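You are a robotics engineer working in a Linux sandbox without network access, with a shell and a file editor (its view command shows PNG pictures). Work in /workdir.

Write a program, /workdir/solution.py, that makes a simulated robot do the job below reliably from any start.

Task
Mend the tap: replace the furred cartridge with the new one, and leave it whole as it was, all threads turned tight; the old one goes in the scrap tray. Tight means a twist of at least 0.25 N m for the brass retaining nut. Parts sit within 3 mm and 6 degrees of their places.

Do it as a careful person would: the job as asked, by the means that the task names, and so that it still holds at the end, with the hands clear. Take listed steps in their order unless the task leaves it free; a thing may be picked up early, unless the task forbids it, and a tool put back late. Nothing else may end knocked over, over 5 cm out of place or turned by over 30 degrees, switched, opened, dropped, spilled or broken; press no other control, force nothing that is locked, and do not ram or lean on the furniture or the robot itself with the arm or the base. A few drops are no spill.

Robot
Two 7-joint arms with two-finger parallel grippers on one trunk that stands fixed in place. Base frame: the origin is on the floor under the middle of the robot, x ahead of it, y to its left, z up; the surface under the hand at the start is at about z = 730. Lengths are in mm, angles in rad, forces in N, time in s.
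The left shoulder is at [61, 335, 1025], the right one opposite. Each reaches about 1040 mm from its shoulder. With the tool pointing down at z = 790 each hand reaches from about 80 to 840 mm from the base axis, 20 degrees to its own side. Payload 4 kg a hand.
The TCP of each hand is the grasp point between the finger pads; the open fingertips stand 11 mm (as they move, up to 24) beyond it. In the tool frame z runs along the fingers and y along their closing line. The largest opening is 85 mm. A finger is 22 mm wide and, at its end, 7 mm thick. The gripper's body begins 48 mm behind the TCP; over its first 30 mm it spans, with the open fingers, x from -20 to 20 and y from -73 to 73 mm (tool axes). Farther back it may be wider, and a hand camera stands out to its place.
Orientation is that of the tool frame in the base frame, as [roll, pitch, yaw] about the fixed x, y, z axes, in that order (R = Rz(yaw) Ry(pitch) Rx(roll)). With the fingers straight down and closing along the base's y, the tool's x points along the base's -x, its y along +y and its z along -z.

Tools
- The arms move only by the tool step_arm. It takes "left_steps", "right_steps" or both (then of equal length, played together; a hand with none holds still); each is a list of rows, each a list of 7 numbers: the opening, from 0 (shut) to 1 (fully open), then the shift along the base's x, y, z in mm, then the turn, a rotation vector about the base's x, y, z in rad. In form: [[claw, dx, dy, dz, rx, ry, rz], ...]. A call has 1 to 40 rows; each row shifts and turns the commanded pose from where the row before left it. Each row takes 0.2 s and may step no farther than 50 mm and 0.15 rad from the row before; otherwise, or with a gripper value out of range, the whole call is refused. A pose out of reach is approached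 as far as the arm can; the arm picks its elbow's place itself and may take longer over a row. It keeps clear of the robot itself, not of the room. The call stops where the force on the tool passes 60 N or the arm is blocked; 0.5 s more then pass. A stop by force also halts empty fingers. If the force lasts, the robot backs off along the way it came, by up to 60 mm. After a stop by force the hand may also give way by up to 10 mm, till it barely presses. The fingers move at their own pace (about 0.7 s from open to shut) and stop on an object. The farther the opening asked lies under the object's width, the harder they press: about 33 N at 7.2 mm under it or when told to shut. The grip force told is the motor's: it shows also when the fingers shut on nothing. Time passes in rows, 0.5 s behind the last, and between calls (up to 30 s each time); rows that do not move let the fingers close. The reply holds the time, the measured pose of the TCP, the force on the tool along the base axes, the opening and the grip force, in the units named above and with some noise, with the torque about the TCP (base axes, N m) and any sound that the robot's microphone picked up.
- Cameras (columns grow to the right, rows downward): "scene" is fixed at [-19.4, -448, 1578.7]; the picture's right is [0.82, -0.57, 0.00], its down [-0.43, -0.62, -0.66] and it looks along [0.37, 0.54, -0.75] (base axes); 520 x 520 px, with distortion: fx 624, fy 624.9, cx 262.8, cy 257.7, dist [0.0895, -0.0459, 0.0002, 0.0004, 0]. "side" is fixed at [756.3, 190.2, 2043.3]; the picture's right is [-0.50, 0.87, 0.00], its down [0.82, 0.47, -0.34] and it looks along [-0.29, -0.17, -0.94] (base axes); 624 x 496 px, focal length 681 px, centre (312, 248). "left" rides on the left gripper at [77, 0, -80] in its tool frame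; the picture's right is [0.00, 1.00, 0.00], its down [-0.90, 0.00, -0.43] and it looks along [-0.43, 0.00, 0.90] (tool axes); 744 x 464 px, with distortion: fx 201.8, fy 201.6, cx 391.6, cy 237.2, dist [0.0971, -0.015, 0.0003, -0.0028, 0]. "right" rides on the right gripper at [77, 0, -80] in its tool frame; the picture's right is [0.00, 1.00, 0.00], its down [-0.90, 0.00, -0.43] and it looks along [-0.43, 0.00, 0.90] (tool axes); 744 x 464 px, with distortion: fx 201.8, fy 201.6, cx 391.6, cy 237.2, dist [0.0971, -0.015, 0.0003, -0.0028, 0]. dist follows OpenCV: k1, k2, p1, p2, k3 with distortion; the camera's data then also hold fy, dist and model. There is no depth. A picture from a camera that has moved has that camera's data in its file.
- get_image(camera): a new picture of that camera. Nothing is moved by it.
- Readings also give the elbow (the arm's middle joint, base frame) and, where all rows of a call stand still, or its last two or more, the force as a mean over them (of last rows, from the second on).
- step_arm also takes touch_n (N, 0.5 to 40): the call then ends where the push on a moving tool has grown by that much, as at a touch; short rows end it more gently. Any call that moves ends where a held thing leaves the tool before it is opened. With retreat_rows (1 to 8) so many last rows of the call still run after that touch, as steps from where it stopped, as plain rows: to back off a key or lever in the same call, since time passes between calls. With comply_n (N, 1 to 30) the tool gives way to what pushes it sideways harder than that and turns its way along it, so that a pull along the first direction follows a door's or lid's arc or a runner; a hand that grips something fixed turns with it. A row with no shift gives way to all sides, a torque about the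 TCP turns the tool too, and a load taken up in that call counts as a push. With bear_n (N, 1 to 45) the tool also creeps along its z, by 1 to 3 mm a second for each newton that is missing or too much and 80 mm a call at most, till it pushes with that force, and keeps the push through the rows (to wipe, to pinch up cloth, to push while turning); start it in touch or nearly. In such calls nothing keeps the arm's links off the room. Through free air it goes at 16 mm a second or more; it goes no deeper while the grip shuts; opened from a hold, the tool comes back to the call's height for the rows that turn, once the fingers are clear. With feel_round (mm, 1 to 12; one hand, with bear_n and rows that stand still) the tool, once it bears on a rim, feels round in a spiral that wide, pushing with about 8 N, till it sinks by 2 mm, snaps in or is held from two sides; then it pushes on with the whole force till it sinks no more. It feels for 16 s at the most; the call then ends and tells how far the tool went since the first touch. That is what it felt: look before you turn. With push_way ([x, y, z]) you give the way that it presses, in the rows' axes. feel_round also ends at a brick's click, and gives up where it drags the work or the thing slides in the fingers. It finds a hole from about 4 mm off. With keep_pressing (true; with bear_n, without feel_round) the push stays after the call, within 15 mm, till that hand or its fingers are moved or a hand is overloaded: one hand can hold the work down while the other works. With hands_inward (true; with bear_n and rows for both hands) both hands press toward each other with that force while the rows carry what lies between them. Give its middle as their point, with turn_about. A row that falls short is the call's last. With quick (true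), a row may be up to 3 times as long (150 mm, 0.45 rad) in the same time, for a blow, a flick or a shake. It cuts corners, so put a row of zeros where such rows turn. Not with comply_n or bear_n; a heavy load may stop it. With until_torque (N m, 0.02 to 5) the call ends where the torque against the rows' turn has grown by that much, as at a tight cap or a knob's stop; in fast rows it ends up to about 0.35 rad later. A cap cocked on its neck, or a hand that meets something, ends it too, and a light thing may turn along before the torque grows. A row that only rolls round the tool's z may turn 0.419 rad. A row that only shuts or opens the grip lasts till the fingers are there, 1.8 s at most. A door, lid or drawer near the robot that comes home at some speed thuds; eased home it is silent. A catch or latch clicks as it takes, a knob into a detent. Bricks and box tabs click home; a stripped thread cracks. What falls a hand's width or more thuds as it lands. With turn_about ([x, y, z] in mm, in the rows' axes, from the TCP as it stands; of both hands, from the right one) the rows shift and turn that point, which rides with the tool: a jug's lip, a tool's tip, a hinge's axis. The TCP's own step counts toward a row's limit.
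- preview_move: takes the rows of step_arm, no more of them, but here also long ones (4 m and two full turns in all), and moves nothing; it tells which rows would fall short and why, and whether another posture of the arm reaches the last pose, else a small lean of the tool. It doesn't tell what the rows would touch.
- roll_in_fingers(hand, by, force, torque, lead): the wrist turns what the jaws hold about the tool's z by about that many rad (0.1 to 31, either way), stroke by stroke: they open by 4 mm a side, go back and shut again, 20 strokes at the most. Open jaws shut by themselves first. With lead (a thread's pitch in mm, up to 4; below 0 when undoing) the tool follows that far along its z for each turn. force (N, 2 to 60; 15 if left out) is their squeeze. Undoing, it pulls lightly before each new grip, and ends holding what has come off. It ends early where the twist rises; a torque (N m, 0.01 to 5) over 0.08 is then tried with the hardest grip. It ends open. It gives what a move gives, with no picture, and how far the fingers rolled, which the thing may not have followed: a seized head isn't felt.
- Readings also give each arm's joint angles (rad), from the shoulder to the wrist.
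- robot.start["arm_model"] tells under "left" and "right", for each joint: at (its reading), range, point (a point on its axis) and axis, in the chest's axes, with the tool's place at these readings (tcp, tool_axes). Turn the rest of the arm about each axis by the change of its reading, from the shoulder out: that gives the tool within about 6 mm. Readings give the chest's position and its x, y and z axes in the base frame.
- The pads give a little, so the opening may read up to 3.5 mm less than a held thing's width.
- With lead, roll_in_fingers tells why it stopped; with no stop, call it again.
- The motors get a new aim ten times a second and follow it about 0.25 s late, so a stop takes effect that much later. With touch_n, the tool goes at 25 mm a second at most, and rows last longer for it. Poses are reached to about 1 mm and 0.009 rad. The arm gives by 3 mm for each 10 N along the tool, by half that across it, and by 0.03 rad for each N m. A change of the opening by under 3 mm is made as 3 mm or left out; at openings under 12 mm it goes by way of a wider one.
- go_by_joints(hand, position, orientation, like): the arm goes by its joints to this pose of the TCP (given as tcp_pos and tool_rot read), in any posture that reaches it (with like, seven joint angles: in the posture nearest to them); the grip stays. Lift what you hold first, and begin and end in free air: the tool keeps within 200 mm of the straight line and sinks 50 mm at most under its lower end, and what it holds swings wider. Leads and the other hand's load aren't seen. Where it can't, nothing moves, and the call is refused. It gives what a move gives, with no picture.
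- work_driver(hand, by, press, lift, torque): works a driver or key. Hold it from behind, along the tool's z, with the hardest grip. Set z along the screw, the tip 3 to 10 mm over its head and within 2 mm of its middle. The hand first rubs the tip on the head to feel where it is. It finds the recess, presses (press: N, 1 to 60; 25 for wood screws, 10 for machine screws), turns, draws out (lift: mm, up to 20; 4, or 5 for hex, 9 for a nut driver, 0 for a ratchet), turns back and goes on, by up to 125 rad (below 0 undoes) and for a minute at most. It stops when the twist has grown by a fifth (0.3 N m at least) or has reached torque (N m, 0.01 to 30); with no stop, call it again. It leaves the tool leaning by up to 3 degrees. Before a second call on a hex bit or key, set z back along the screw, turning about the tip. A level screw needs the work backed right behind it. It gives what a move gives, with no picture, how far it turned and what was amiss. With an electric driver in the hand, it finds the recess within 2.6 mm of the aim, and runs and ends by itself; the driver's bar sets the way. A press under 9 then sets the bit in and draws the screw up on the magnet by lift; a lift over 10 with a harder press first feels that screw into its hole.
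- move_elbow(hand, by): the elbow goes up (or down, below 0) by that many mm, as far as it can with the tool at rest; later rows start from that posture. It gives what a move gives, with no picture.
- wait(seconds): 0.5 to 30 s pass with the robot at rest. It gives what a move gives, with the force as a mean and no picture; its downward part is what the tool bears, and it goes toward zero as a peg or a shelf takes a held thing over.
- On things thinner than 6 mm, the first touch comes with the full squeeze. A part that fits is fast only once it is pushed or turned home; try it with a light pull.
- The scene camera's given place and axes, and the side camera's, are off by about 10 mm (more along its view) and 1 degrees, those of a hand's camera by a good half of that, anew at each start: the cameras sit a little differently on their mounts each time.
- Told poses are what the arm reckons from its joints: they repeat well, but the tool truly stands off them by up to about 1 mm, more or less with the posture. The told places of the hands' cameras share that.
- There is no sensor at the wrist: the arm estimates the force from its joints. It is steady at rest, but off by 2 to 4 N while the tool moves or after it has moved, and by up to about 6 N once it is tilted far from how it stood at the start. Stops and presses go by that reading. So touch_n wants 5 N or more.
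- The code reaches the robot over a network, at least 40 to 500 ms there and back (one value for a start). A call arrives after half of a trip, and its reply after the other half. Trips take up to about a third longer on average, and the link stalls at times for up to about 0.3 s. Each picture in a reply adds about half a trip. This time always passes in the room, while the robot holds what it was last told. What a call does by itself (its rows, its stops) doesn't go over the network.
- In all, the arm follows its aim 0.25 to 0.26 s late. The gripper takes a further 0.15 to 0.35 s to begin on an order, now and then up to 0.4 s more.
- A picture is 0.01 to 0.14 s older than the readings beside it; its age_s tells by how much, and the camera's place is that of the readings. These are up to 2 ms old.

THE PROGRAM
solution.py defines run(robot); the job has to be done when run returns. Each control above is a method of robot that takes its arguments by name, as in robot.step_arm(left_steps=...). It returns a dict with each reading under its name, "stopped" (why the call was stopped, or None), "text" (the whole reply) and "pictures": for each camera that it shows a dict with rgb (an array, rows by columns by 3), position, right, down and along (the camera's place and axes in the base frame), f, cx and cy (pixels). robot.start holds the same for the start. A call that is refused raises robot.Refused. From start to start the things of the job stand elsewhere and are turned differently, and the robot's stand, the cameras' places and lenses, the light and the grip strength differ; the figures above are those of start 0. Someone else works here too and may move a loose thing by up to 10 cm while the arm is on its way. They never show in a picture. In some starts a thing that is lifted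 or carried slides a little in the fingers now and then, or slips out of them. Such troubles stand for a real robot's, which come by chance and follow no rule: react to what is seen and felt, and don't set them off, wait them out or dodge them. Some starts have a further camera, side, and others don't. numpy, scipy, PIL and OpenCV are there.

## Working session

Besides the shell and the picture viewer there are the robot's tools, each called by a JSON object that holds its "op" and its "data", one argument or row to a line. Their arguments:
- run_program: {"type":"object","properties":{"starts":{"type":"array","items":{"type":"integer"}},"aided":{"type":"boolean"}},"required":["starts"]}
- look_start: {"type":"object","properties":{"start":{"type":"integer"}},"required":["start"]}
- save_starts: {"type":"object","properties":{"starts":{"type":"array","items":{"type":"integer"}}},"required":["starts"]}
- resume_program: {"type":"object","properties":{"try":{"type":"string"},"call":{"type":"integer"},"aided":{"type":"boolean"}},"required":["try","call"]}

Start 0 reads:
time_s: 0.0
left_tcp_pos: [438.6, 139.3, 1119.6]
left_tool_rot: [-3.138, -0.002, -3.136]
left_ft_force: [-0.1, -0.1, 0.0]
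left_wrist_torque: [0.01, -0.02, 0.01]
left_opening: 85.0
left_grasp_force: 0.0
left_joint angles: [0.122, 0.302, -0.489, 1.3, 0.136, 1.573, 2.545]
left_elbow: [182.0, 320.8, 1427.0]
right_tcp_pos: [409.6, -207.9, 1084.3]
right_tool_rot: [3.14, 0.0, 3.141]
right_ft_force: [0.0, 0.0, 0.1]
right_wrist_torque: [-0.01, -0.02, 0.03]
right_opening: 85.0
right_grasp_force: 0.0
right_joint angles: [-0.578, 0.365, -1.274, 1.555, 0.349, 1.48, 2.433]
right_elbow: [176.0, -416.9, 1420.0]
chest position: [0.0, -0.0, 1024.8]
chest axes: [[1.0, 0.0004, 0.0], [-0.0004, 1.0, 0.0], [0.0, 0.0, 1.0]]
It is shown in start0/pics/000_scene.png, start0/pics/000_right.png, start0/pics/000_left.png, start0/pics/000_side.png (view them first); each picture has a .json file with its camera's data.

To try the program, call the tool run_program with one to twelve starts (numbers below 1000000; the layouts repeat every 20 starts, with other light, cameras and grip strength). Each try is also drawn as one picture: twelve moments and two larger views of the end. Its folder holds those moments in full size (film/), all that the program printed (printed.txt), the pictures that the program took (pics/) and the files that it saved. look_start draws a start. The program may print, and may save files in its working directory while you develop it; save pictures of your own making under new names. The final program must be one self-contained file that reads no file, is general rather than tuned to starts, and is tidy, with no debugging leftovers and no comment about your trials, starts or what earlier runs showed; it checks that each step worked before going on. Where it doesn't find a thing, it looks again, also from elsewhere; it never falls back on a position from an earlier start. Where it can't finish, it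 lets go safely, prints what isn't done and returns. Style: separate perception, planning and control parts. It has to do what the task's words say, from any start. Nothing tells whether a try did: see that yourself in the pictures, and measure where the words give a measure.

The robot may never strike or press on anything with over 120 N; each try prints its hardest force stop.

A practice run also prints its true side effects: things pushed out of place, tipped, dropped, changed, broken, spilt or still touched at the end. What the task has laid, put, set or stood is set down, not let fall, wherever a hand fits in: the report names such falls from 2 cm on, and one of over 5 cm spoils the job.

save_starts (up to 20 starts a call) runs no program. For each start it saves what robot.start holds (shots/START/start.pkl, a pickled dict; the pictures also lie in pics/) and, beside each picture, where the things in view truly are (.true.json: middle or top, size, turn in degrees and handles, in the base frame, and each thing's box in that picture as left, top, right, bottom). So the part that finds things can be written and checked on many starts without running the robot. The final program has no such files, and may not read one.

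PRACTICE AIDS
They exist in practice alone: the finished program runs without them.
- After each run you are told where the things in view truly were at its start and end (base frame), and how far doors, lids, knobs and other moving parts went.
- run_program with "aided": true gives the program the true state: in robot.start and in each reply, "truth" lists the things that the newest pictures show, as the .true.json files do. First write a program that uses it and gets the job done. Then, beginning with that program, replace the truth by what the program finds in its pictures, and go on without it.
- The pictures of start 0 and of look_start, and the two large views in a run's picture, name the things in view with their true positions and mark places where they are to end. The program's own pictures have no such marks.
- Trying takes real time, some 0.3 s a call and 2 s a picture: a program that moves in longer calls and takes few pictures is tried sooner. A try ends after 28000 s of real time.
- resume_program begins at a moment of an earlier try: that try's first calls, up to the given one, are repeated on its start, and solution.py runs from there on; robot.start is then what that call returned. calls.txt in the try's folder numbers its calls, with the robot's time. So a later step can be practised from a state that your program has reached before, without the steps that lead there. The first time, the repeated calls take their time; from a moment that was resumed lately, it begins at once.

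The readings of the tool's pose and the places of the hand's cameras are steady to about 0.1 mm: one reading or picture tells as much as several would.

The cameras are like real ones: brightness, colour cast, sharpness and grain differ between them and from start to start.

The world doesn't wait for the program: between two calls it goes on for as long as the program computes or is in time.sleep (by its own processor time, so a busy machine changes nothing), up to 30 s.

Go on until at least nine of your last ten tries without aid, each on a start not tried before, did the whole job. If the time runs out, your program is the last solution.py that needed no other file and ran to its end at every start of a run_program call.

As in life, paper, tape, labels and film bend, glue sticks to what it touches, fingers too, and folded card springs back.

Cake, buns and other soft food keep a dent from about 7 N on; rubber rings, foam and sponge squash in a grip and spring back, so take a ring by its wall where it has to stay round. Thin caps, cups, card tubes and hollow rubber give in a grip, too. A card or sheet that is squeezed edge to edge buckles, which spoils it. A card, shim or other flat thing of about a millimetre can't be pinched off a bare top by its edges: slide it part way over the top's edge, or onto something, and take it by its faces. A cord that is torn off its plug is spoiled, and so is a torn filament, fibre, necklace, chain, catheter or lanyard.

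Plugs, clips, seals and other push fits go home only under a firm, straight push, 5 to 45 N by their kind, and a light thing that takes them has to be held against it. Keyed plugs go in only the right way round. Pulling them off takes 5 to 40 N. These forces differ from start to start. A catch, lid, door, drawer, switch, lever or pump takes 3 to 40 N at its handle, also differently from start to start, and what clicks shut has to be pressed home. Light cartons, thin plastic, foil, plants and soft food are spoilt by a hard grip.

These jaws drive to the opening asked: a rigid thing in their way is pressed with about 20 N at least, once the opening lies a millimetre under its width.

```bash
cd /workdir && ls -laR . | head -50 && cat start0/pics/*.json
```

```text
.:
total 16
drwxr-xr-x  4 agent agent 4096 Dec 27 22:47 .
drwxr-xr-x 22 root  root  4096 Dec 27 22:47 ..
drwxr-xr-x  2 agent agent 4096 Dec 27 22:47 pics
drwxr-xr-x  3 agent agent 4096 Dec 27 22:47 start0

./pics:
total 8
drwxr-xr-x 2 agent agent 4096 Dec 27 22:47 .
drwxr-xr-x 4 agent agent 4096 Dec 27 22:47 ..

./start0:
total 12
drwxr-xr-x 3 agent agent 4096 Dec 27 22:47 .
drwxr-xr-x 4 agent agent 4096 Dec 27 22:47 ..
drwxr-xr-x 2 agent agent 4096 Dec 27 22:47 pics

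./start0/pics:
total 1780
drwxr-xr-x 2 agent agent   4096 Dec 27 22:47 .
drwxr-xr-x 3 agent agent   4096 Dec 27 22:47 ..
-rw-r--r-- 1 agent agent    272 Jan  1  1970 000_left.json
-rw-r--r-- 1 agent agent 455409 Jan  1  1970 000_left.png
-rw-r--r-- 1 agent agent    271 Jan  1  1970 000_right.json
-rw-r--r-- 1 agent agent 464428 Jan  1  1970 000_right.png
-rw-r--r-- 1 agent agent    273 Jan  1  1970 000_scene.json
-rw-r--r-- 1 agent agent 401589 Jan  1  1970 000_scene.png
-rw-r--r-- 1 agent agent    196 Jan  1  1970 000_side.json
-rw-r--r-- 1 agent agent 464359 Jan  1  1970 000_side.png
{"position": [362.6, 138.4, 1199.1], "right": [-0.0049, 1.0, -0.0046], "down": [0.9033, 0.0064, 0.4289], "along": [0.4289, -0.002, -0.9033], "f": 201.8, "cx": 391.6, "cy": 237.2, "fy": 201.6, "dist": [0.0971, -0.015, 0.0003, -0.0028, 0], "model": "radial", "age_s": 0.022}{"position": [333.2, -207.8, 1164.3], "right": [0.0004, 1.0, 0.001], "down": [0.9023, -0.0008, 0.4312], "along": [0.4312, 0.0008, -0.9023], "f": 201.8, "cx": 391.6, "cy": 237.2, "fy": 201.6, "dist": [0.0971, -0.015, 0.0003, -0.0028, 0], "model": "radial", "age_s": 0.033}{"position": [-19.4, -448.0, 1578.7], "right": [0.8234, -0.5674, 0.0], "down": [-0.4267, -0.6192, -0.6592], "along": [0.374, 0.5428, -0.752], "f": 624.0, "cx": 262.8, "cy": 257.7, "fy": 624.9, "dist": [0.0895, -0.0459, 0.0002, 0.0004, 0], "model": "radial", "age_s": 0.085}{"position": [756.3, 190.2, 2043.3], "right": [-0.4978, 0.8673, 0.0], "down": [0.8162, 0.4685, -0.3382], "along": [-0.2933, -0.1684, -0.9411], "f": 681.4, "cx": 312.0, "cy": 248.0, "age_s": 0.077}
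```

View /workdir/start0/pics/000_scene.png

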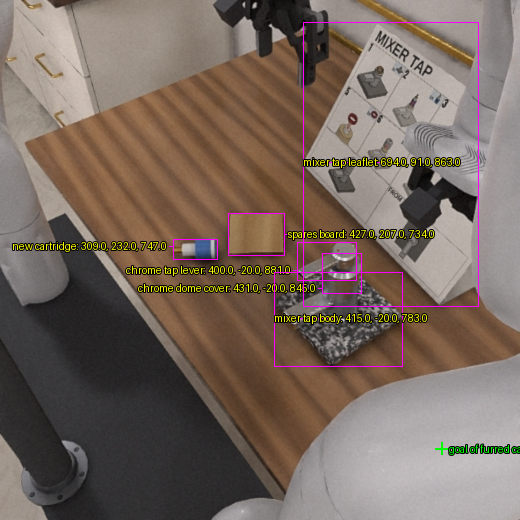

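View /workdir/start0/pics/000_right.png

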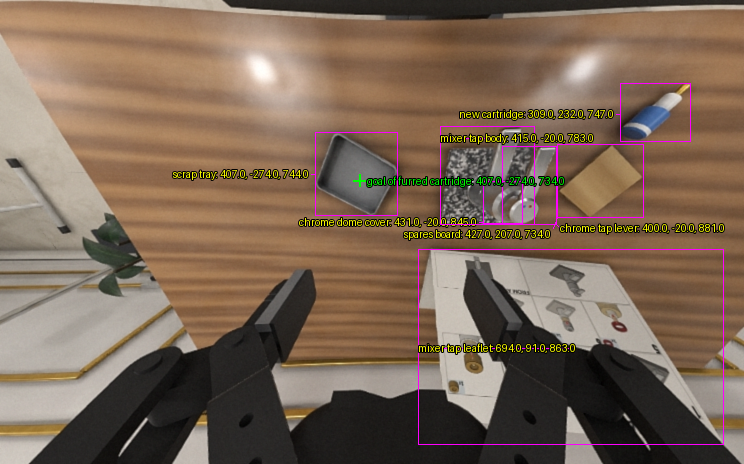

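View /workdir/start0/pics/000_left.png

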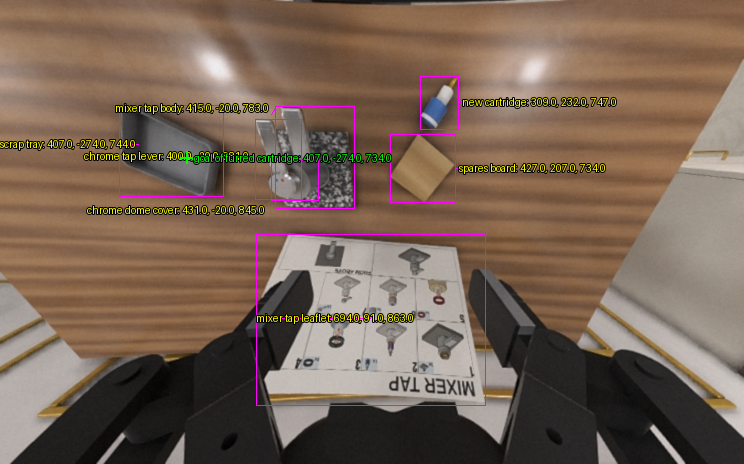

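View /workdir/start0/pics/000_side.png

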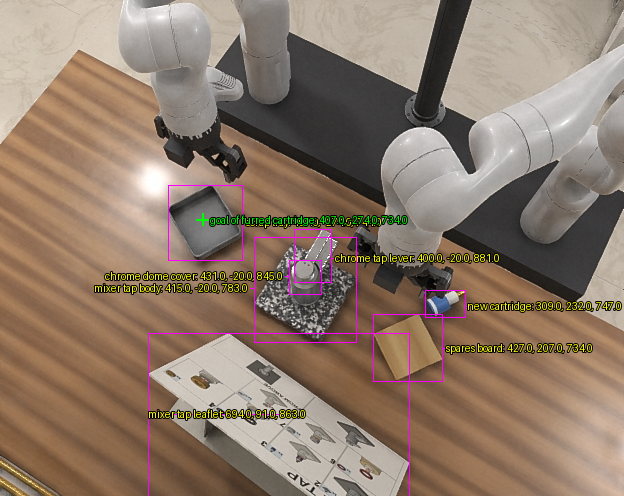

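{"op": "save_starts", "data": {
  "starts": [0,1,2,3,4,5,6,7,8,9,10,11,12,13,14,15,16,17,18,19]
}}

```text
shots/0: start.pkl, pics/000_scene.true.json, pics/000_right.true.json, pics/000_left.true.json, pics/000_side.true.json
shots/1: start.pkl, pics/000_scene.true.json, pics/000_right.true.json, pics/000_left.true.json, pics/000_side.true.json
shots/2: start.pkl, pics/000_scene.true.json, pics/000_right.true.json, pics/000_left.true.json, pics/000_side.true.json
shots/3: start.pkl, pics/000_scene.true.json, pics/000_right.true.json, pics/000_left.true.json, pics/000_side.true.json
shots/4: start.pkl, pics/000_scene.true.json, pics/000_right.true.json, pics/000_left.true.json, pics/000_side.true.json
shots/5: start.pkl, pics/000_scene.true.json, pics/000_right.true.json, pics/000_left.true.json, pics/000_side.true.json
shots/6: start.pkl, pics/000_scene.true.json, pics/000_right.true.json, pics/000_left.true.json, pics/000_side.true.json
shots/7: start.pkl, pics/000_scene.true.json, pics/000_right.true.json, pics/000_left.true.json, pics/000_side.true.json
shots/8: start.pkl, pics/000_scene.true.json, pics/000_right.true.json, pics/000_left.true.json, pics/000_side.true.json
shots/9: start.pkl, pics/000_scene.true.json, pics/000_right.true.json, pics/000_left.true.json, pics/000_side.true.json
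shots/10: start.pkl, pics/000_scene.true.json, pics/000_right.true.json, pics/000_left.true.json, pics/000_side.true.json
shots/11: start.pkl, pics/000_scene.true.json, pics/000_right.true.json, pics/000_left.true.json, pics/000_side.true.json
shots/12: start.pkl, pics/000_scene.true.json, pics/000_right.true.json, pics/000_left.true.json, pics/000_side.true.json
shots/13: start.pkl, pics/000_scene.true.json, pics/000_right.true.json, pics/000_left.true.json, pics/000_side.true.json
shots/14: start.pkl, pics/000_scene.true.json, pics/000_right.true.json, pics/000_left.true.json, pics/000_side.true.json
shots/15: start.pkl, pics/000_scene.true.json, pics/000_right.true.json, pics/000_left.true.json, pics/000_side.true.json
shots/16: start.pkl, pics/000_scene.true.json, pics/000_right.true.json, pics/000_left.true.json, pics/000_side.true.json
shots/17: start.pkl, pics/000_scene.true.json, pics/000_right.true.json, pics/000_left.true.json, pics/000_side.true.json
shots/18: start.pkl, pics/000_scene.true.json, pics/000_right.true.json, pics/000_left.true.json, pics/000_side.true.json
shots/19: start.pkl, pics/000_scene.true.json, pics/000_right.true.json, pics/000_left.true.json, pics/000_side.true.json
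```

```bash
cd /workdir && ls -R shots/0 && cat shots/0/pics/000_left.true.json && python3 -c "
import pickle
d=pickle.load(open('shots/0/start.pkl','rb'))
for k,v in d.items():
    if k=='pictures':
        for c,p in v.items(): print(c,{kk:(vv if kk!='rgb' else vv.shape) for kk,vv in p.items()})
    else: print(k,':',v)
"; nproc; free -g; python3 -c "import cv2,scipy,numpy,sys;print(cv2.__version__,scipy.__version__,numpy.__version__,sys.version)"; pip list 2>/dev/null
```

```text
shots/0:
pics
start.pkl

shots/0/pics:
000_left.json
000_left.png
000_left.true.json
000_right.json
000_right.png
000_right.true.json
000_scene.json
000_scene.png
000_scene.true.json
000_side.json
000_side.png
000_side.true.json
{"time_s": 0.0, "things": [{"name": "new cartridge", "centre": [309.0, 232.0, 747.0], "size": [35.0, 35.0, 79.0], "yaw": 56.0, "tilt": 90, "foot_top_z": [727.0, 768.0], "box": [420, 76, 458, 129]}, {"name": "chrome dome cover", "centre": [431.0, -20.0, 845.0], "size": [58.0, 58.0, 45.0], "yaw": -90.0, "tilt": 0, "foot_top_z": [822.0, 867.0], "box": [271, 160, 318, 200]}, {"name": "chrome tap lever", "centre": [400.0, -20.0, 881.0], "size": [38.0, 101.0, 26.0], "yaw": -90.0, "tilt": 0, "foot_top_z": [868.0, 894.0], "box": [255, 119, 301, 199]}, {"name": "scrap tray", "top": [407.0, -274.0, 734.0], "size": [120.0, 100.0], "yaw": -119.0}, {"name": "scrap tray", "centre": [407.0, -274.0, 744.0], "size": [130.0, 110.0, 28.0], "yaw": -119.0, "tilt": 0, "foot_top_z": [730.0, 758.0], "box": [119, 105, 223, 196]}, {"name": "mixer tap body", "centre": [415.0, -20.0, 783.0], "size": [150.0, 182.0, 105.0], "yaw": -90.0, "tilt": 0, "foot_top_z": [730.0, 835.0], "box": [275, 106, 354, 208]}, {"name": "spares board", "centre": [427.0, 207.0, 734.0], "size": [100.0, 100.0, 8.0], "yaw":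 -126.0, "tilt": 0, "foot_top_z": [730.0, 738.0], "box": [390, 134, 455, 202]}, {"name": "mixer tap leaflet", "centre": [694.0, 91.0, 863.0], "size": [420.0, 193.0, 265.0], "yaw": -95.0, "tilt": 0, "foot_top_z": [730.0, 995.0], "box": [256, 234, 485, 405]}]}stopped : None
text : time_s: 0.0
left_tcp_pos: [438.6, 139.3, 1119.6]
left_tool_rot: [-3.138, -0.002, -3.136]
left_ft_force: [-0.1, -0.1, 0.0]
left_wrist_torque: [0.01, -0.02, 0.01]
left_opening: 85.0
left_grasp_force: 0.0
left_joint angles: [0.122, 0.302, -0.489, 1.3, 0.136, 1.573, 2.545]
left_elbow: [182.0, 320.8, 1427.0]
right_tcp_pos: [409.6, -207.9, 1084.3]
right_tool_rot: [3.14, 0.0, 3.141]
right_ft_force: [0.0, 0.0, 0.1]
right_wrist_torque: [-0.01, -0.02, 0.03]
right_opening: 85.0
right_grasp_force: 0.0
right_joint angles: [-0.578, 0.365, -1.274, 1.555, 0.349, 1.48, 2.433]
right_elbow: [176.0, -416.9, 1420.0]
chest position: [0.0, -0.0, 1024.8]
chest axes: [[1.0, 0.0004, 0.0], [-0.0004, 1.0, 0.0], [0.0, 0.0, 1.0]]
time_s : 0.0
left_tcp_pos : [438.6, 139.3, 1119.6]
left_tool_rot : [-3.138, -0.002, -3.136]
left_ft_force : [-0.1, -0.1, 0.0]
left_wrist_torque : [0.01, -0.02, 0.01]
left_opening : 85.0
left_grasp_force : 0.0
left_joint angles : [0.122, 0.302, -0.489, 1.3, 0.136, 1.573, 2.545]
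left_elbow : [182.0, 320.8, 1427.0]
right_tcp_pos : [409.6, -207.9, 1084.3]
right_tool_rot : [3.14, 0.0, 3.141]
right_ft_force : [0.0, 0.0, 0.1]
right_wrist_torque : [-0.01, -0.02, 0.03]
right_opening : 85.0
right_grasp_force : 0.0
right_joint angles : [-0.578, 0.365, -1.274, 1.555, 0.349, 1.48, 2.433]
right_elbow : [176.0, -416.9, 1420.0]
chest position : [0.0, -0.0, 1024.8]
chest axes : [[1.0, 0.0004, 0.0], [-0.0004, 1.0, 0.0], [0.0, 0.0, 1.0]]
scene {'position': array([ -19.4, -448. , 1578.7]), 'right': array([ 0.8234, -0.5674,  0.    ]), 'down': array([-0.4267, -0.6192, -0.6592]), 'along': array([ 0.374 ,  0.5428, -0.752 ]), 'f': 624.0, 'cx': 262.8, 'cy': 257.7, 'fy': 624.9, 'dist': array([ 0.0895, -0.0459,  0.0002,  0.0004,  0.    ]), 'model': 'radial', 'age_s': 0.085, 'rgb': (520, 520, 3)}
right {'position': array([ 333.2, -207.8, 1164.3]), 'right': array([4.e-04, 1.e+00, 1.e-03]), 'down': array([ 9.023e-01, -8.000e-04,  4.312e-01]), 'along': array([ 4.312e-01,  8.000e-04, -9.023e-01]), 'f': 201.8, 'cx': 391.6, 'cy': 237.2, 'fy': 201.6, 'dist': array([ 0.0971, -0.015 ,  0.0003, -0.0028,  0.    ]), 'model': 'radial', 'age_s': 0.033, 'rgb': (464, 744, 3)}
left {'position': array([ 362.6,  138.4, 1199.1]), 'right': array([-0.0049,  1.    , -0.0046]), 'down': array([0.9033, 0.0064, 0.4289]), 'along': array([ 0.4289, -0.002 , -0.9033]), 'f': 201.8, 'cx': 391.6, 'cy': 237.2, 'fy': 201.6, 'dist': array([ 0.0971, -0.015 ,  0.0003, -0.0028,  0.    ]), 'model': 'radial', 'age_s': 0.022, 'rgb': (464, 744, 3)}
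side {'position': array([ 756.3,  190.2, 2043.3]), 'right': array([-0.4978,  0.8673,  0.    ]), 'down': array([ 0.8162,  0.4685, -0.3382]), 'along': array([-0.2933, -0.1684, -0.9411]), 'f': 681.4, 'cx': 312.0, 'cy': 248.0, 'age_s': 0.077, 'rgb': (496, 624, 3)}
arm_model : {'left': {'at': [0.12165, 0.30229, -0.48922, 1.29957, 0.13579, 1.57307, 2.54521], 'range': [[-3.05433, 3.05433], [-2.19911, 2.19911], [-3.05433, 3.05433], [0.03491, 2.53073], [-3.05433, 3.05433], [-2.04204, 2.04204], [-3.05433, 3.05433]], 'point': [[60.0, 330.0, -128.4], [60.7, 335.3, 0.0], [123.6, 334.1, 200.8], [182.3, 321.2, 402.6], [351.7, 199.7, 404.0], [439.6, 140.5, 404.3], [439.1, 139.7, 236.8]], 'axis': [[0.0, 0.0, -1.0], [0.1214, 0.9926, 0.0], [0.2955, -0.0361, 0.9546], [0.5525, 0.8217, -0.1399], [0.8301, -0.5577, 0.0026], [0.5577, 0.8301, -0.0047], [-0.0024, -0.004, -1.0]], 'slides': [False, False, False, False, False, False, False], 'tcp': [438.7, 139.1, 94.8], 'tool_axes': [[-1.0, -0.0048, 0.0024], [-0.0048, 1.0, -0.004], [-0.0024, -0.004, -1.0]]}, 'right': {'at': [-0.57683, 0.36565, -1.27322, 1.55422, 0.34924, 1.48074, 2.43229], 'range': [[-3.05433, 3.05433], [-2.19911, 2.19911], [-3.05433, 3.05433], [0.03491, 2.53073], [-3.05433, 3.05433], [-2.04204, 2.04204], [-3.05433, 3.05433]], 'point': [[60.0, -330.0, -128.4], [57.1, -334.5, 0.0], [116.6, -380.9, 196.5], [175.9, -417.2, 395.1], [329.7, -277.4, 378.7], [409.7, -208.5, 369.2], [409.5, -208.2, 201.8]], 'axis': [[0.0, 0.0, 1.0], [0.5454, 0.8382, 0.0], [-0.2997, 0.195, -0.9339], [-0.5885, 0.7327, 0.3418], [-0.7558, -0.6487, 0.0893], [-0.6512, 0.7589, 0.001], [0.0002, -0.0011, 1.0]], 'slides': [False, False, False, False, False, False, False], 'tcp': [409.5, -208.0, 59.7], 'tool_axes': [[-1.0, 0.0001, 0.0002], [0.0001, 1.0, 0.0011], [-0.0002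, 0.0011, -1.0]]}}
2
               total        used        free      shared  buff/cache   available
Mem:               3           0           3           0           0           3
Swap:              0           0           0
4.12.0 1.16.1 2.3.5 3.13.15 (main, Aug  5 2026, 12:25:43) [GCC 15.3.0]
```

```bash
cd /workdir && python3 -c "
import pickle,json,glob
for s in range(20):
    d=pickle.load(open(f'shots/{s}/start.pkl','rb'))
    th={}
    for f in glob.glob(f'shots/{s}/pics/*.true.json'):
        for t in json.load(open(f))['things']:
            if 'centre' in t: th[t['name']]=t
    print('---',s,d['left_tcp_pos'],d['right_tcp_pos'],d['left_tool_rot'],d['right_tool_rot'],d['chest position'],list(d['pictures']), [round(d['pictures'][c]['f']) for c in d['pictures']],[d['pictures'][c]['rgb'].shape for c in d['pictures']])
    for n in sorted(th):
        t=th[n]; print('   ',n,t['centre'],t['size'],t['yaw'],t['tilt'],t['foot_top_z'])
"
```

```text
--- 0 [438.6, 139.3, 1119.6] [409.6, -207.9, 1084.3] [-3.138, -0.002, -3.136] [3.14, 0.0, 3.141] [0.0, -0.0, 1024.8] ['scene', 'right', 'left', 'side'] [624, 202, 202, 681] [(520, 520, 3), (464, 744, 3), (464, 744, 3), (496, 624, 3)]
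    chrome dome cover [431.0, -20.0, 845.0] [58.0, 58.0, 45.0] -90.0 0 [822.0, 867.0]
    chrome tap lever [400.0, -20.0, 881.0] [38.0, 101.0, 26.0] -90.0 0 [868.0, 894.0]
    mixer tap body [415.0, -20.0, 783.0] [150.0, 182.0, 105.0] -90.0 0 [730.0, 835.0]
    mixer tap leaflet [694.0, 91.0, 863.0] [420.0, 193.0, 265.0] -95.0 0 [730.0, 995.0]
    new cartridge [309.0, 232.0, 747.0] [35.0, 35.0, 79.0] 56.0 90 [727.0, 768.0]
    scrap tray [407.0, -274.0, 744.0] [130.0, 110.0, 28.0] -119.0 0 [730.0, 758.0]
    spares board [427.0, 207.0, 734.0] [100.0, 100.0, 8.0] -126.0 0 [730.0, 738.0]
--- 1 [440.0, 134.2, 1093.9] [457.8, -291.7, 1087.7] [3.141, 0.0, 3.142] [3.14, 0.002, -3.14] [0.1, 0.1, 1024.6] ['scene', 'right', 'left', 'side'] [589, 202, 202, 493] [(520, 520, 3), (464, 744, 3), (464, 744, 3), (496, 624, 3)]
    chrome dome cover [581.0, -70.0, 845.0] [58.0, 58.0, 45.0] -90.0 0 [822.0, 867.0]
    chrome tap lever [550.0, -70.0, 881.0] [38.0, 101.0, 26.0] -90.0 0 [868.0, 894.0]
    mixer tap body [565.0, -70.0, 783.0] [150.0, 182.0, 105.0] -90.0 0 [730.0, 835.0]
    new cartridge [552.0, 160.0, 769.0] [35.0, 35.0, 79.0] -35.0 0 [730.0, 809.0]
    scrap tray [530.0, -333.0, 744.0] [130.0, 110.0, 28.0] -127.0 0 [730.0, 758.0]
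    spares board [592.0, 263.0, 734.0] [100.0, 100.0, 8.0] -128.0 0 [730.0, 738.0]
--- 2 [440.9, 128.4, 1042.1] [435.4, -325.7, 1088.9] [3.14, -0.002, -3.141] [-3.141, 0.002, -3.141] [-0.1, 0.0, 1024.8] ['scene', 'right', 'left', 'side'] [504, 202, 202, 477] [(520, 520, 3), (464, 744, 3), (464, 744, 3), (496, 624, 3)]
    chrome dome cover [531.0, -70.0, 845.0] [58.0, 58.0, 45.0] -90.0 0 [822.0, 867.0]
    chrome tap lever [500.0, -70.0, 881.0] [38.0, 101.0, 26.0] -90.0 0 [868.0, 894.0]
    mixer tap body [515.0, -70.0, 783.0] [150.0, 182.0, 105.0] -90.0 0 [730.0, 835.0]
    new cartridge [367.0, 184.0, 769.0] [35.0, 35.0, 79.0] 95.0 0 [730.0, 809.0]
    scrap tray [505.0, -385.0, 744.0] [130.0, 110.0, 28.0] -85.0 0 [730.0, 758.0]
    spares board [499.0, 164.0, 734.0] [100.0, 100.0, 8.0] -71.0 0 [730.0, 738.0]
--- 3 [436.0, 143.5, 1100.6] [434.0, -151.8, 1056.7] [3.142, 0.0, -3.14] [3.141, 0.002, -3.138] [-0.0, -0.0, 1024.6] ['scene', 'right', 'left', 'side'] [449, 202, 202, 681] [(520, 520, 3), (464, 744, 3), (464, 744, 3), (496, 624, 3)]
    chrome dome cover [581.0, -20.0, 845.0] [58.0, 58.0, 45.0] -90.0 0 [822.0, 867.0]
    chrome tap lever [550.0, -20.0, 881.0] [38.0, 101.0, 26.0] -90.0 0 [868.0, 894.0]
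    mixer tap body [565.0, -20.0, 783.0] [150.0, 182.0, 105.0] -90.0 0 [730.0, 835.0]
    new cartridge [484.0, 341.0, 747.0] [35.0, 35.0, 79.0] -38.0 90 [723.0, 771.0]
    scrap tray [484.0, -320.0, 744.0] [130.0, 110.0, 28.0] -116.0 0 [730.0, 758.0]
    spares board [435.0, 235.0, 734.0] [100.0, 100.0, 8.0] -128.0 0 [730.0, 738.0]
--- 4 [446.0, 112.0, 1059.5] [449.2, -306.3, 1071.6] [3.142, 0.0, 3.142] [3.141, 0.002, -3.141] [0.0, 0.2, 1024.8] ['scene', 'right', 'left', 'side'] [577, 202, 202, 603] [(520, 520, 3), (464, 744, 3), (464, 744, 3), (496, 624, 3)]
    chrome dome cover [631.0, -70.0, 845.0] [58.0, 58.0, 45.0] -90.0 0 [822.0, 867.0]
    chrome tap lever [600.0, -70.0, 881.0] [38.0, 101.0, 26.0] -90.0 0 [868.0, 894.0]
    mixer tap body [615.0, -70.0, 783.0] [150.0, 182.0, 105.0] -90.0 0 [730.0, 835.0]
    new cartridge [465.0, 299.0, 769.0] [35.0, 35.0, 79.0] 154.0 0 [730.0, 809.0]
    scrap tray [513.0, -376.0, 744.0] [130.0, 110.0, 28.0] -56.0 0 [730.0, 758.0]
    spares board [543.0, 158.0, 734.0] [100.0, 100.0, 8.0] -80.0 0 [730.0, 738.0]
--- 5 [448.2, 103.9, 1098.7] [511.8, -335.8, 1021.3] [3.14, 0.0, -3.141] [3.142, -0.002, -3.142] [-0.1, -0.2, 1024.8] ['scene', 'right', 'left', 'side'] [519, 202, 202, 521] [(520, 520, 3), (464, 744, 3), (464, 744, 3), (496, 624, 3)]
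    chrome dome cover [531.0, -70.0, 845.0] [58.0, 58.0, 45.0] -90.0 0 [822.0, 867.0]
    chrome tap lever [500.0, -70.0, 881.0] [38.0, 101.0, 26.0] -90.0 0 [868.0, 894.0]
    mixer tap body [515.0, -70.0, 783.0] [150.0, 182.0, 105.0] -90.0 0 [730.0, 835.0]
    new cartridge [537.0, 193.0, 747.0] [35.0, 35.0, 79.0] 103.0 90 [727.0, 768.0]
    scrap tray [531.0, -312.0, 744.0] [130.0, 110.0, 28.0] -123.0 0 [730.0, 758.0]
    spares board [424.0, 216.0, 734.0] [100.0, 100.0, 8.0] -78.0 0 [730.0, 738.0]
--- 6 [439.0, 138.0, 1048.5] [423.3, -179.2, 1099.2] [-3.142, 0.0, -3.141] [3.14, 0.0, 3.14] [-0.1, 0.0, 1024.8] ['scene', 'right', 'left', 'side'] [610, 202, 202, 602] [(520, 520, 3), (464, 744, 3), (464, 744, 3), (496, 624, 3)]
    chrome dome cover [431.0, -20.0, 845.0] [58.0, 58.0, 45.0] -90.0 0 [822.0, 867.0]
    chrome tap lever [400.0, -20.0, 881.0] [38.0, 101.0, 26.0] -90.0 0 [868.0, 894.0]
    mixer tap body [415.0, -20.0, 783.0] [150.0, 182.0, 105.0] -90.0 0 [730.0, 835.0]
    mixer tap leaflet [719.0, -121.0, 863.0] [420.0, 193.0, 265.0] -82.0 0 [730.0, 995.0]
    new cartridge [419.0, 389.0, 769.0] [35.0, 35.0, 79.0] -72.0 0 [730.0, 809.0]
    scrap tray [303.0, -336.0, 744.0] [130.0, 110.0, 28.0] -86.0 0 [730.0, 758.0]
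    spares board [401.0, 287.0, 734.0] [100.0, 100.0, 8.0] -105.0 0 [730.0, 738.0]
--- 7 [514.0, 360.0, 1050.2] [437.5, -141.7, 1121.9] [-3.141, 0.002, 3.142] [3.141, 0.003, 3.14] [-0.1, 0.1, 1024.9] ['scene', 'right', 'left', 'side'] [627, 202, 202, 588] [(520, 520, 3), (464, 744, 3), (464, 744, 3), (496, 624, 3)]
    chrome dome cover [481.0, 80.0, 845.0] [58.0, 58.0, 45.0] -90.0 0 [822.0, 867.0]
    chrome tap lever [450.0, 80.0, 881.0] [38.0, 101.0, 26.0] -90.0 0 [868.0, 894.0]
    mixer tap body [465.0, 80.0, 783.0] [150.0, 182.0, 105.0] -90.0 0 [730.0, 835.0]
    mixer tap leaflet [781.0, 145.0, 863.0] [420.0, 193.0, 265.0] -100.0 0 [730.0, 995.0]
    new cartridge [374.0, 402.0, 777.0] [35.0, 35.0, 79.0] -66.0 0 [738.0, 817.0]
    scrap tray [387.0, -233.0, 744.0] [130.0, 110.0, 28.0] -97.0 0 [730.0, 758.0]
    spares board [406.0, 396.0, 734.0] [100.0, 100.0, 8.0] -100.0 0 [730.0, 738.0]
--- 8 [488.5, 238.1, 1065.6] [431.6, -157.5, 1118.5] [3.141, 0.0, -3.141] [3.14, -0.002, 3.14] [0.1, -0.1, 1024.8] ['scene', 'right', 'left', 'side'] [638, 202, 202, 532] [(520, 520, 3), (464, 744, 3), (464, 744, 3), (496, 624, 3)]
    chrome dome cover [531.0, 80.0, 845.0] [58.0, 58.0, 45.0] -90.0 0 [822.0, 867.0]
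    chrome tap lever [500.0, 80.0, 881.0] [38.0, 101.0, 26.0] -90.0 0 [868.0, 894.0]
    mixer tap body [515.0, 80.0, 783.0] [150.0, 182.0, 105.0] -90.0 0 [730.0, 835.0]
    mixer tap leaflet [792.0, 37.0, 863.0] [420.0, 193.0, 265.0] -99.0 0 [730.0, 995.0]
    new cartridge [576.0, 320.0, 769.0] [35.0, 35.0, 79.0] -19.0 0 [730.0, 809.0]
    scrap tray [465.0, -201.0, 744.0] [130.0, 110.0, 28.0] -54.0 0 [730.0, 758.0]
    spares board [455.0, 322.0, 734.0] [100.0, 100.0, 8.0] -63.0 0 [730.0, 738.0]
--- 9 [541.0, 49.9, 1096.5] [402.5, -365.1, 1088.6] [3.142, 0.0, 3.141] [3.14, 0.0, -3.138] [0.1, -0.0, 1025.0] ['scene', 'right', 'left', 'side'] [441, 202, 202, 669] [(520, 520, 3), (464, 744, 3), (464, 744, 3), (496, 624, 3)]
    chrome dome cover [531.0, -120.0, 845.0] [58.0, 58.0, 45.0] -90.0 0 [822.0, 867.0]
    chrome tap lever [500.0, -120.0, 881.0] [38.0, 101.0, 26.0] -90.0 0 [868.0, 894.0]
    mixer tap body [515.0, -120.0, 783.0] [150.0, 182.0, 105.0] -90.0 0 [730.0, 835.0]
    mixer tap leaflet [778.0, -19.0, 863.0] [420.0, 193.0, 265.0] -93.0 0 [730.0, 995.0]
    new cartridge [373.0, 127.0, 769.0] [35.0, 35.0, 79.0] -105.0 0 [730.0, 809.0]
    scrap tray [549.0, -430.0, 744.0] [130.0, 110.0, 28.0] -100.0 0 [730.0, 758.0]
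    spares board [513.0, 153.0, 734.0] [100.0, 100.0, 8.0] -68.0 0 [730.0, 738.0]
--- 10 [438.0, 139.1, 1080.9] [492.1, -231.0, 1056.8] [-3.141, 0.0, -3.141] [3.141, 0.002, -3.142] [0.1, 0.0, 1025.0] ['scene', 'right', 'left', 'side'] [513, 202, 202, 681] [(520, 520, 3), (464, 744, 3), (464, 744, 3), (496, 624, 3)]
    chrome dome cover [581.0, -20.0, 845.0] [58.0, 58.0, 45.0] -90.0 0 [822.0, 867.0]
    chrome tap lever [550.0, -20.0, 881.0] [38.0, 101.0, 26.0] -90.0 0 [868.0, 894.0]
    mixer tap body [565.0, -20.0, 783.0] [150.0, 182.0, 105.0] -90.0 0 [730.0, 835.0]
    new cartridge [417.0, 271.0, 777.0] [35.0, 35.0, 79.0] 142.0 0 [738.0, 817.0]
    scrap tray [609.0, -295.0, 744.0] [130.0, 110.0, 28.0] -89.0 0 [730.0, 758.0]
    spares board [478.0, 246.0, 734.0] [100.0, 100.0, 8.0] -69.0 0 [730.0, 738.0]
--- 11 [413.6, 200.4, 1092.3] [474.3, -265.6, 1090.9] [3.14, 0.002, 3.142] [-3.141, 0.001, -3.142] [-0.1, -0.1, 1024.9] ['scene', 'right', 'left', 'side'] [688, 202, 202, 648] [(520, 520, 3), (464, 744, 3), (464, 744, 3), (496, 624, 3)]
    chrome dome cover [481.0, -20.0, 845.0] [58.0, 58.0, 45.0] -90.0 0 [822.0, 867.0]
    chrome tap lever [450.0, -20.0, 881.0] [38.0, 101.0, 26.0] -90.0 0 [868.0, 894.0]
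    mixer tap body [465.0, -20.0, 783.0] [150.0, 182.0, 105.0] -90.0 0 [730.0, 835.0]
    mixer tap leaflet [734.0, -117.0, 863.0] [420.0, 193.0, 265.0] -83.0 0 [730.0, 995.0]
    new cartridge [308.0, 319.0, 769.0] [35.0, 35.0, 79.0] -158.0 0 [730.0, 809.0]
    scrap tray [337.0, -271.0, 744.0] [130.0, 110.0, 28.0] -76.0 0 [730.0, 758.0]
    spares board [509.0, 208.0, 734.0] [100.0, 100.0, 8.0] -91.0 0 [730.0, 738.0]
--- 12 [486.4, 242.0, 1041.7] [429.1, -164.7, 1079.2] [-3.141, 0.0, 3.141] [3.14, 0.0, 3.141] [0.0, 0.0, 1024.6] ['scene', 'right', 'left', 'side'] [489, 202, 202, 681] [(520, 520, 3), (464, 744, 3), (464, 744, 3), (496, 624, 3)]
    chrome dome cover [631.0, 30.0, 845.0] [58.0, 58.0, 45.0] -90.0 0 [822.0, 867.0]
    chrome tap lever [600.0, 30.0, 881.0] [38.0, 101.0, 26.0] -90.0 0 [868.0, 894.0]
    mixer tap body [615.0, 30.0, 783.0] [150.0, 182.0, 105.0] -90.0 0 [730.0, 835.0]
    new cartridge [667.0, 298.0, 769.0] [35.0, 35.0, 79.0] 144.0 0 [730.0, 809.0]
    scrap tray [542.0, -301.0, 744.0] [130.0, 110.0, 28.0] -91.0 0 [730.0, 758.0]
    spares board [479.0, 292.0, 734.0] [100.0, 100.0, 8.0] -87.0 0 [730.0, 738.0]
--- 13 [448.0, 104.2, 1039.0] [535.0, -414.2, 1046.3] [3.141, 0.0, -3.14] [3.142, 0.0, -3.14] [0.0, 0.2, 1024.8] ['scene', 'right', 'left', 'side'] [614, 202, 202, 584] [(520, 520, 3), (464, 744, 3), (464, 744, 3), (496, 624, 3)]
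    chrome dome cover [481.0, -120.0, 845.0] [58.0, 58.0, 45.0] -90.0 0 [822.0, 867.0]
    chrome tap lever [450.0, -120.0, 881.0] [38.0, 101.0, 26.0] -90.0 0 [868.0, 894.0]
    mixer tap body [465.0, -120.0, 783.0] [150.0, 182.0, 105.0] -90.0 0 [730.0, 835.0]
    mixer tap leaflet [775.0, -188.0, 863.0] [420.0, 193.0, 265.0] -99.0 0 [730.0, 995.0]
    new cartridge [534.0, 270.0, 769.0] [35.0, 35.0, 79.0] 174.0 0 [730.0, 809.0]
    scrap tray [439.0, -395.0, 744.0] [130.0, 110.0, 28.0] -100.0 0 [730.0, 758.0]
    spares board [410.0, 215.0, 734.0] [100.0, 100.0, 8.0] -57.0 0 [730.0, 738.0]
--- 14 [454.5, 66.1, 1074.8] [412.3, -354.1, 1092.1] [-3.142, 0.0, 3.14] [-3.142, 0.0, 3.142] [-0.1, 0.0, 1024.8] ['scene', 'right', 'left', 'side'] [688, 202, 202, 540] [(520, 520, 3), (464, 744, 3), (464, 744, 3), (496, 624, 3)]
    chrome dome cover [481.0, -120.0, 845.0] [58.0, 58.0, 45.0] -90.0 0 [822.0, 867.0]
    chrome tap lever [450.0, -120.0, 881.0] [38.0, 101.0, 26.0] -90.0 0 [868.0, 894.0]
    mixer tap body [465.0, -120.0, 783.0] [150.0, 182.0, 105.0] -90.0 0 [730.0, 835.0]
    mixer tap leaflet [763.0, -134.0, 863.0] [420.0, 193.0, 265.0] -93.0 0 [730.0, 995.0]
    new cartridge [381.0, 110.0, 777.0] [35.0, 35.0, 79.0] -8.0 0 [738.0, 817.0]
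    scrap tray [501.0, -426.0, 744.0] [130.0, 110.0, 28.0] -83.0 0 [730.0, 758.0]
    spares board [400.0, 140.0, 734.0] [100.0, 100.0, 8.0] -116.0 0 [730.0, 738.0]
--- 15 [534.4, 97.9, 1023.1] [443.6, -314.6, 1107.8] [3.141, -0.002, -3.14] [-3.142, 0.002, -3.141] [0.1, 0.1, 1024.7] ['scene', 'right', 'left', 'side'] [584, 202, 202, 475] [(520, 520, 3), (464, 744, 3), (464, 744, 3), (496, 624, 3)]
    chrome dome cover [531.0, -70.0, 845.0] [58.0, 58.0, 45.0] -90.0 0 [822.0, 867.0]
    chrome tap lever [500.0, -70.0, 881.0] [38.0, 101.0, 26.0] -90.0 0 [868.0, 894.0]
    mixer tap body [515.0, -70.0, 783.0] [150.0, 182.0, 105.0] -90.0 0 [730.0, 835.0]
    mixer tap leaflet [827.0, 27.0, 863.0] [420.0, 193.0, 265.0] -74.0 0 [730.0, 995.0]
    new cartridge [456.0, 155.0, 747.0] [35.0, 35.0, 79.0] 159.0 90 [727.0, 768.0]
    scrap tray [391.0, -339.0, 744.0] [130.0, 110.0, 28.0] -77.0 0 [730.0, 758.0]
    spares board [468.0, 264.0, 734.0] [100.0, 100.0, 8.0] -111.0 0 [730.0, 738.0]
--- 16 [455.1, 65.4, 1118.1] [474.2, -265.9, 1033.8] [-3.141, 0.0, -3.142] [-3.142, 0.002, -3.14] [-0.2, -0.1, 1024.8] ['scene', 'right', 'left', 'side'] [582, 202, 202, 582] [(520, 520, 3), (464, 744, 3), (464, 744, 3), (496, 624, 3)]
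    chrome dome cover [431.0, -70.0, 845.0] [58.0, 58.0, 45.0] -90.0 0 [822.0, 867.0]
    chrome tap lever [400.0, -70.0, 881.0] [38.0, 101.0, 26.0] -90.0 0 [868.0, 894.0]
    mixer tap body [415.0, -70.0, 783.0] [150.0, 182.0, 105.0] -90.0 0 [730.0, 835.0]
    mixer tap leaflet [696.0, -198.0, 863.0] [420.0, 193.0, 265.0] -79.0 0 [730.0, 995.0]
    new cartridge [309.0, 185.0, 747.0] [35.0, 35.0, 79.0] 67.0 90 [727.0, 768.0]
    scrap tray [390.0, -321.0, 744.0] [130.0, 110.0, 28.0] -110.0 0 [730.0, 758.0]
    spares board [422.0, 165.0, 734.0] [100.0, 100.0, 8.0] -111.0 0 [730.0, 738.0]
--- 17 [486.6, 241.3, 1033.6] [452.3, -80.4, 1120.3] [-3.14, 0.0, 3.141] [-3.142, 0.0, -3.14] [-0.1, -0.1, 1024.9] ['scene', 'right', 'left', 'side'] [664, 202, 202, 681] [(520, 520, 3), (464, 744, 3), (464, 744, 3), (496, 624, 3)]
    chrome dome cover [581.0, 80.0, 845.0] [58.0, 58.0, 45.0] -90.0 0 [822.0, 867.0]
    chrome tap lever [550.0, 80.0, 881.0] [38.0, 101.0, 26.0] -90.0 0 [868.0, 894.0]
    mixer tap body [565.0, 80.0, 783.0] [150.0, 182.0, 105.0] -90.0 0 [730.0, 835.0]
    new cartridge [560.0, 363.0, 777.0] [35.0, 35.0, 79.0] 6.0 0 [738.0, 817.0]
    scrap tray [485.0, -227.0, 744.0] [130.0, 110.0, 28.0] -114.0 0 [730.0, 758.0]
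    spares board [592.0, 386.0, 734.0] [100.0, 100.0, 8.0] -67.0 0 [730.0, 738.0]
--- 18 [419.7, 188.3, 1106.0] [406.4, -215.7, 1086.1] [3.141, -0.002, -3.14] [3.141, 0.001, -3.14] [0.2, 0.2, 1024.9] ['scene', 'right', 'left', 'side'] [552, 202, 202, 681] [(520, 520, 3), (464, 744, 3), (464, 744, 3), (496, 624, 3)]
    chrome dome cover [581.0, -20.0, 845.0] [58.0, 58.0, 45.0] -90.0 0 [822.0, 867.0]
    chrome tap lever [550.0, -20.0, 881.0] [38.0, 101.0, 26.0] -90.0 0 [868.0, 894.0]
    mixer tap body [565.0, -20.0, 783.0] [150.0, 182.0, 105.0] -90.0 0 [730.0, 835.0]
    new cartridge [628.0, 308.0, 769.0] [35.0, 35.0, 79.0] -9.0 0 [730.0, 809.0]
    scrap tray [491.0, -342.0, 744.0] [130.0, 110.0, 28.0] -83.0 0 [730.0, 758.0]
    spares board [478.0, 224.0, 734.0] [100.0, 100.0, 8.0] -76.0 0 [730.0, 738.0]
--- 19 [433.1, 155.6, 1124.8] [406.4, -215.7, 1101.6] [3.14, 0.0, -3.141] [3.14, 0.0, -3.141] [-0.0, -0.1, 1024.7] ['scene', 'right', 'left', 'side'] [576, 202, 202, 681] [(520, 520, 3), (464, 744, 3), (464, 744, 3), (496, 624, 3)]
    chrome dome cover [481.0, -20.0, 845.0] [58.0, 58.0, 45.0] -90.0 0 [822.0, 867.0]
    chrome tap lever [450.0, -20.0, 881.0] [38.0, 101.0, 26.0] -90.0 0 [868.0, 894.0]
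    mixer tap body [465.0, -20.0, 783.0] [150.0, 182.0, 105.0] -90.0 0 [730.0, 835.0]
    new cartridge [455.0, 315.0, 777.0] [35.0, 35.0, 79.0] -128.0 0 [738.0, 817.0]
    scrap tray [464.0, -338.0, 744.0] [130.0, 110.0, 28.0] -87.0 0 [730.0, 758.0]
    spares board [486.0, 294.0, 734.0] [100.0, 100.0, 8.0] -109.0 0 [730.0, 738.0]
```

```bash
cd /workdir && mkdir -p view && python3 -c "
from PIL import Image
for c in ['scene','left','right']:
  for b in range(2):
    ims=[Image.open(f'shots/{s}/pics/000_{c}.png') for s in range(b*10,b*10+10)]
    w,h=ims[0].size
    nc=4 if c=='scene' else 3
    M=Image.new('RGB',(w*nc,h*((10+nc-1)//nc)))
    for i,im in enumerate(ims): M.paste(im,((i%nc)*w,(i//nc)*h))
    M.save(f'view/m_{c}{b}.png')
"
```

```text
(no output)
```

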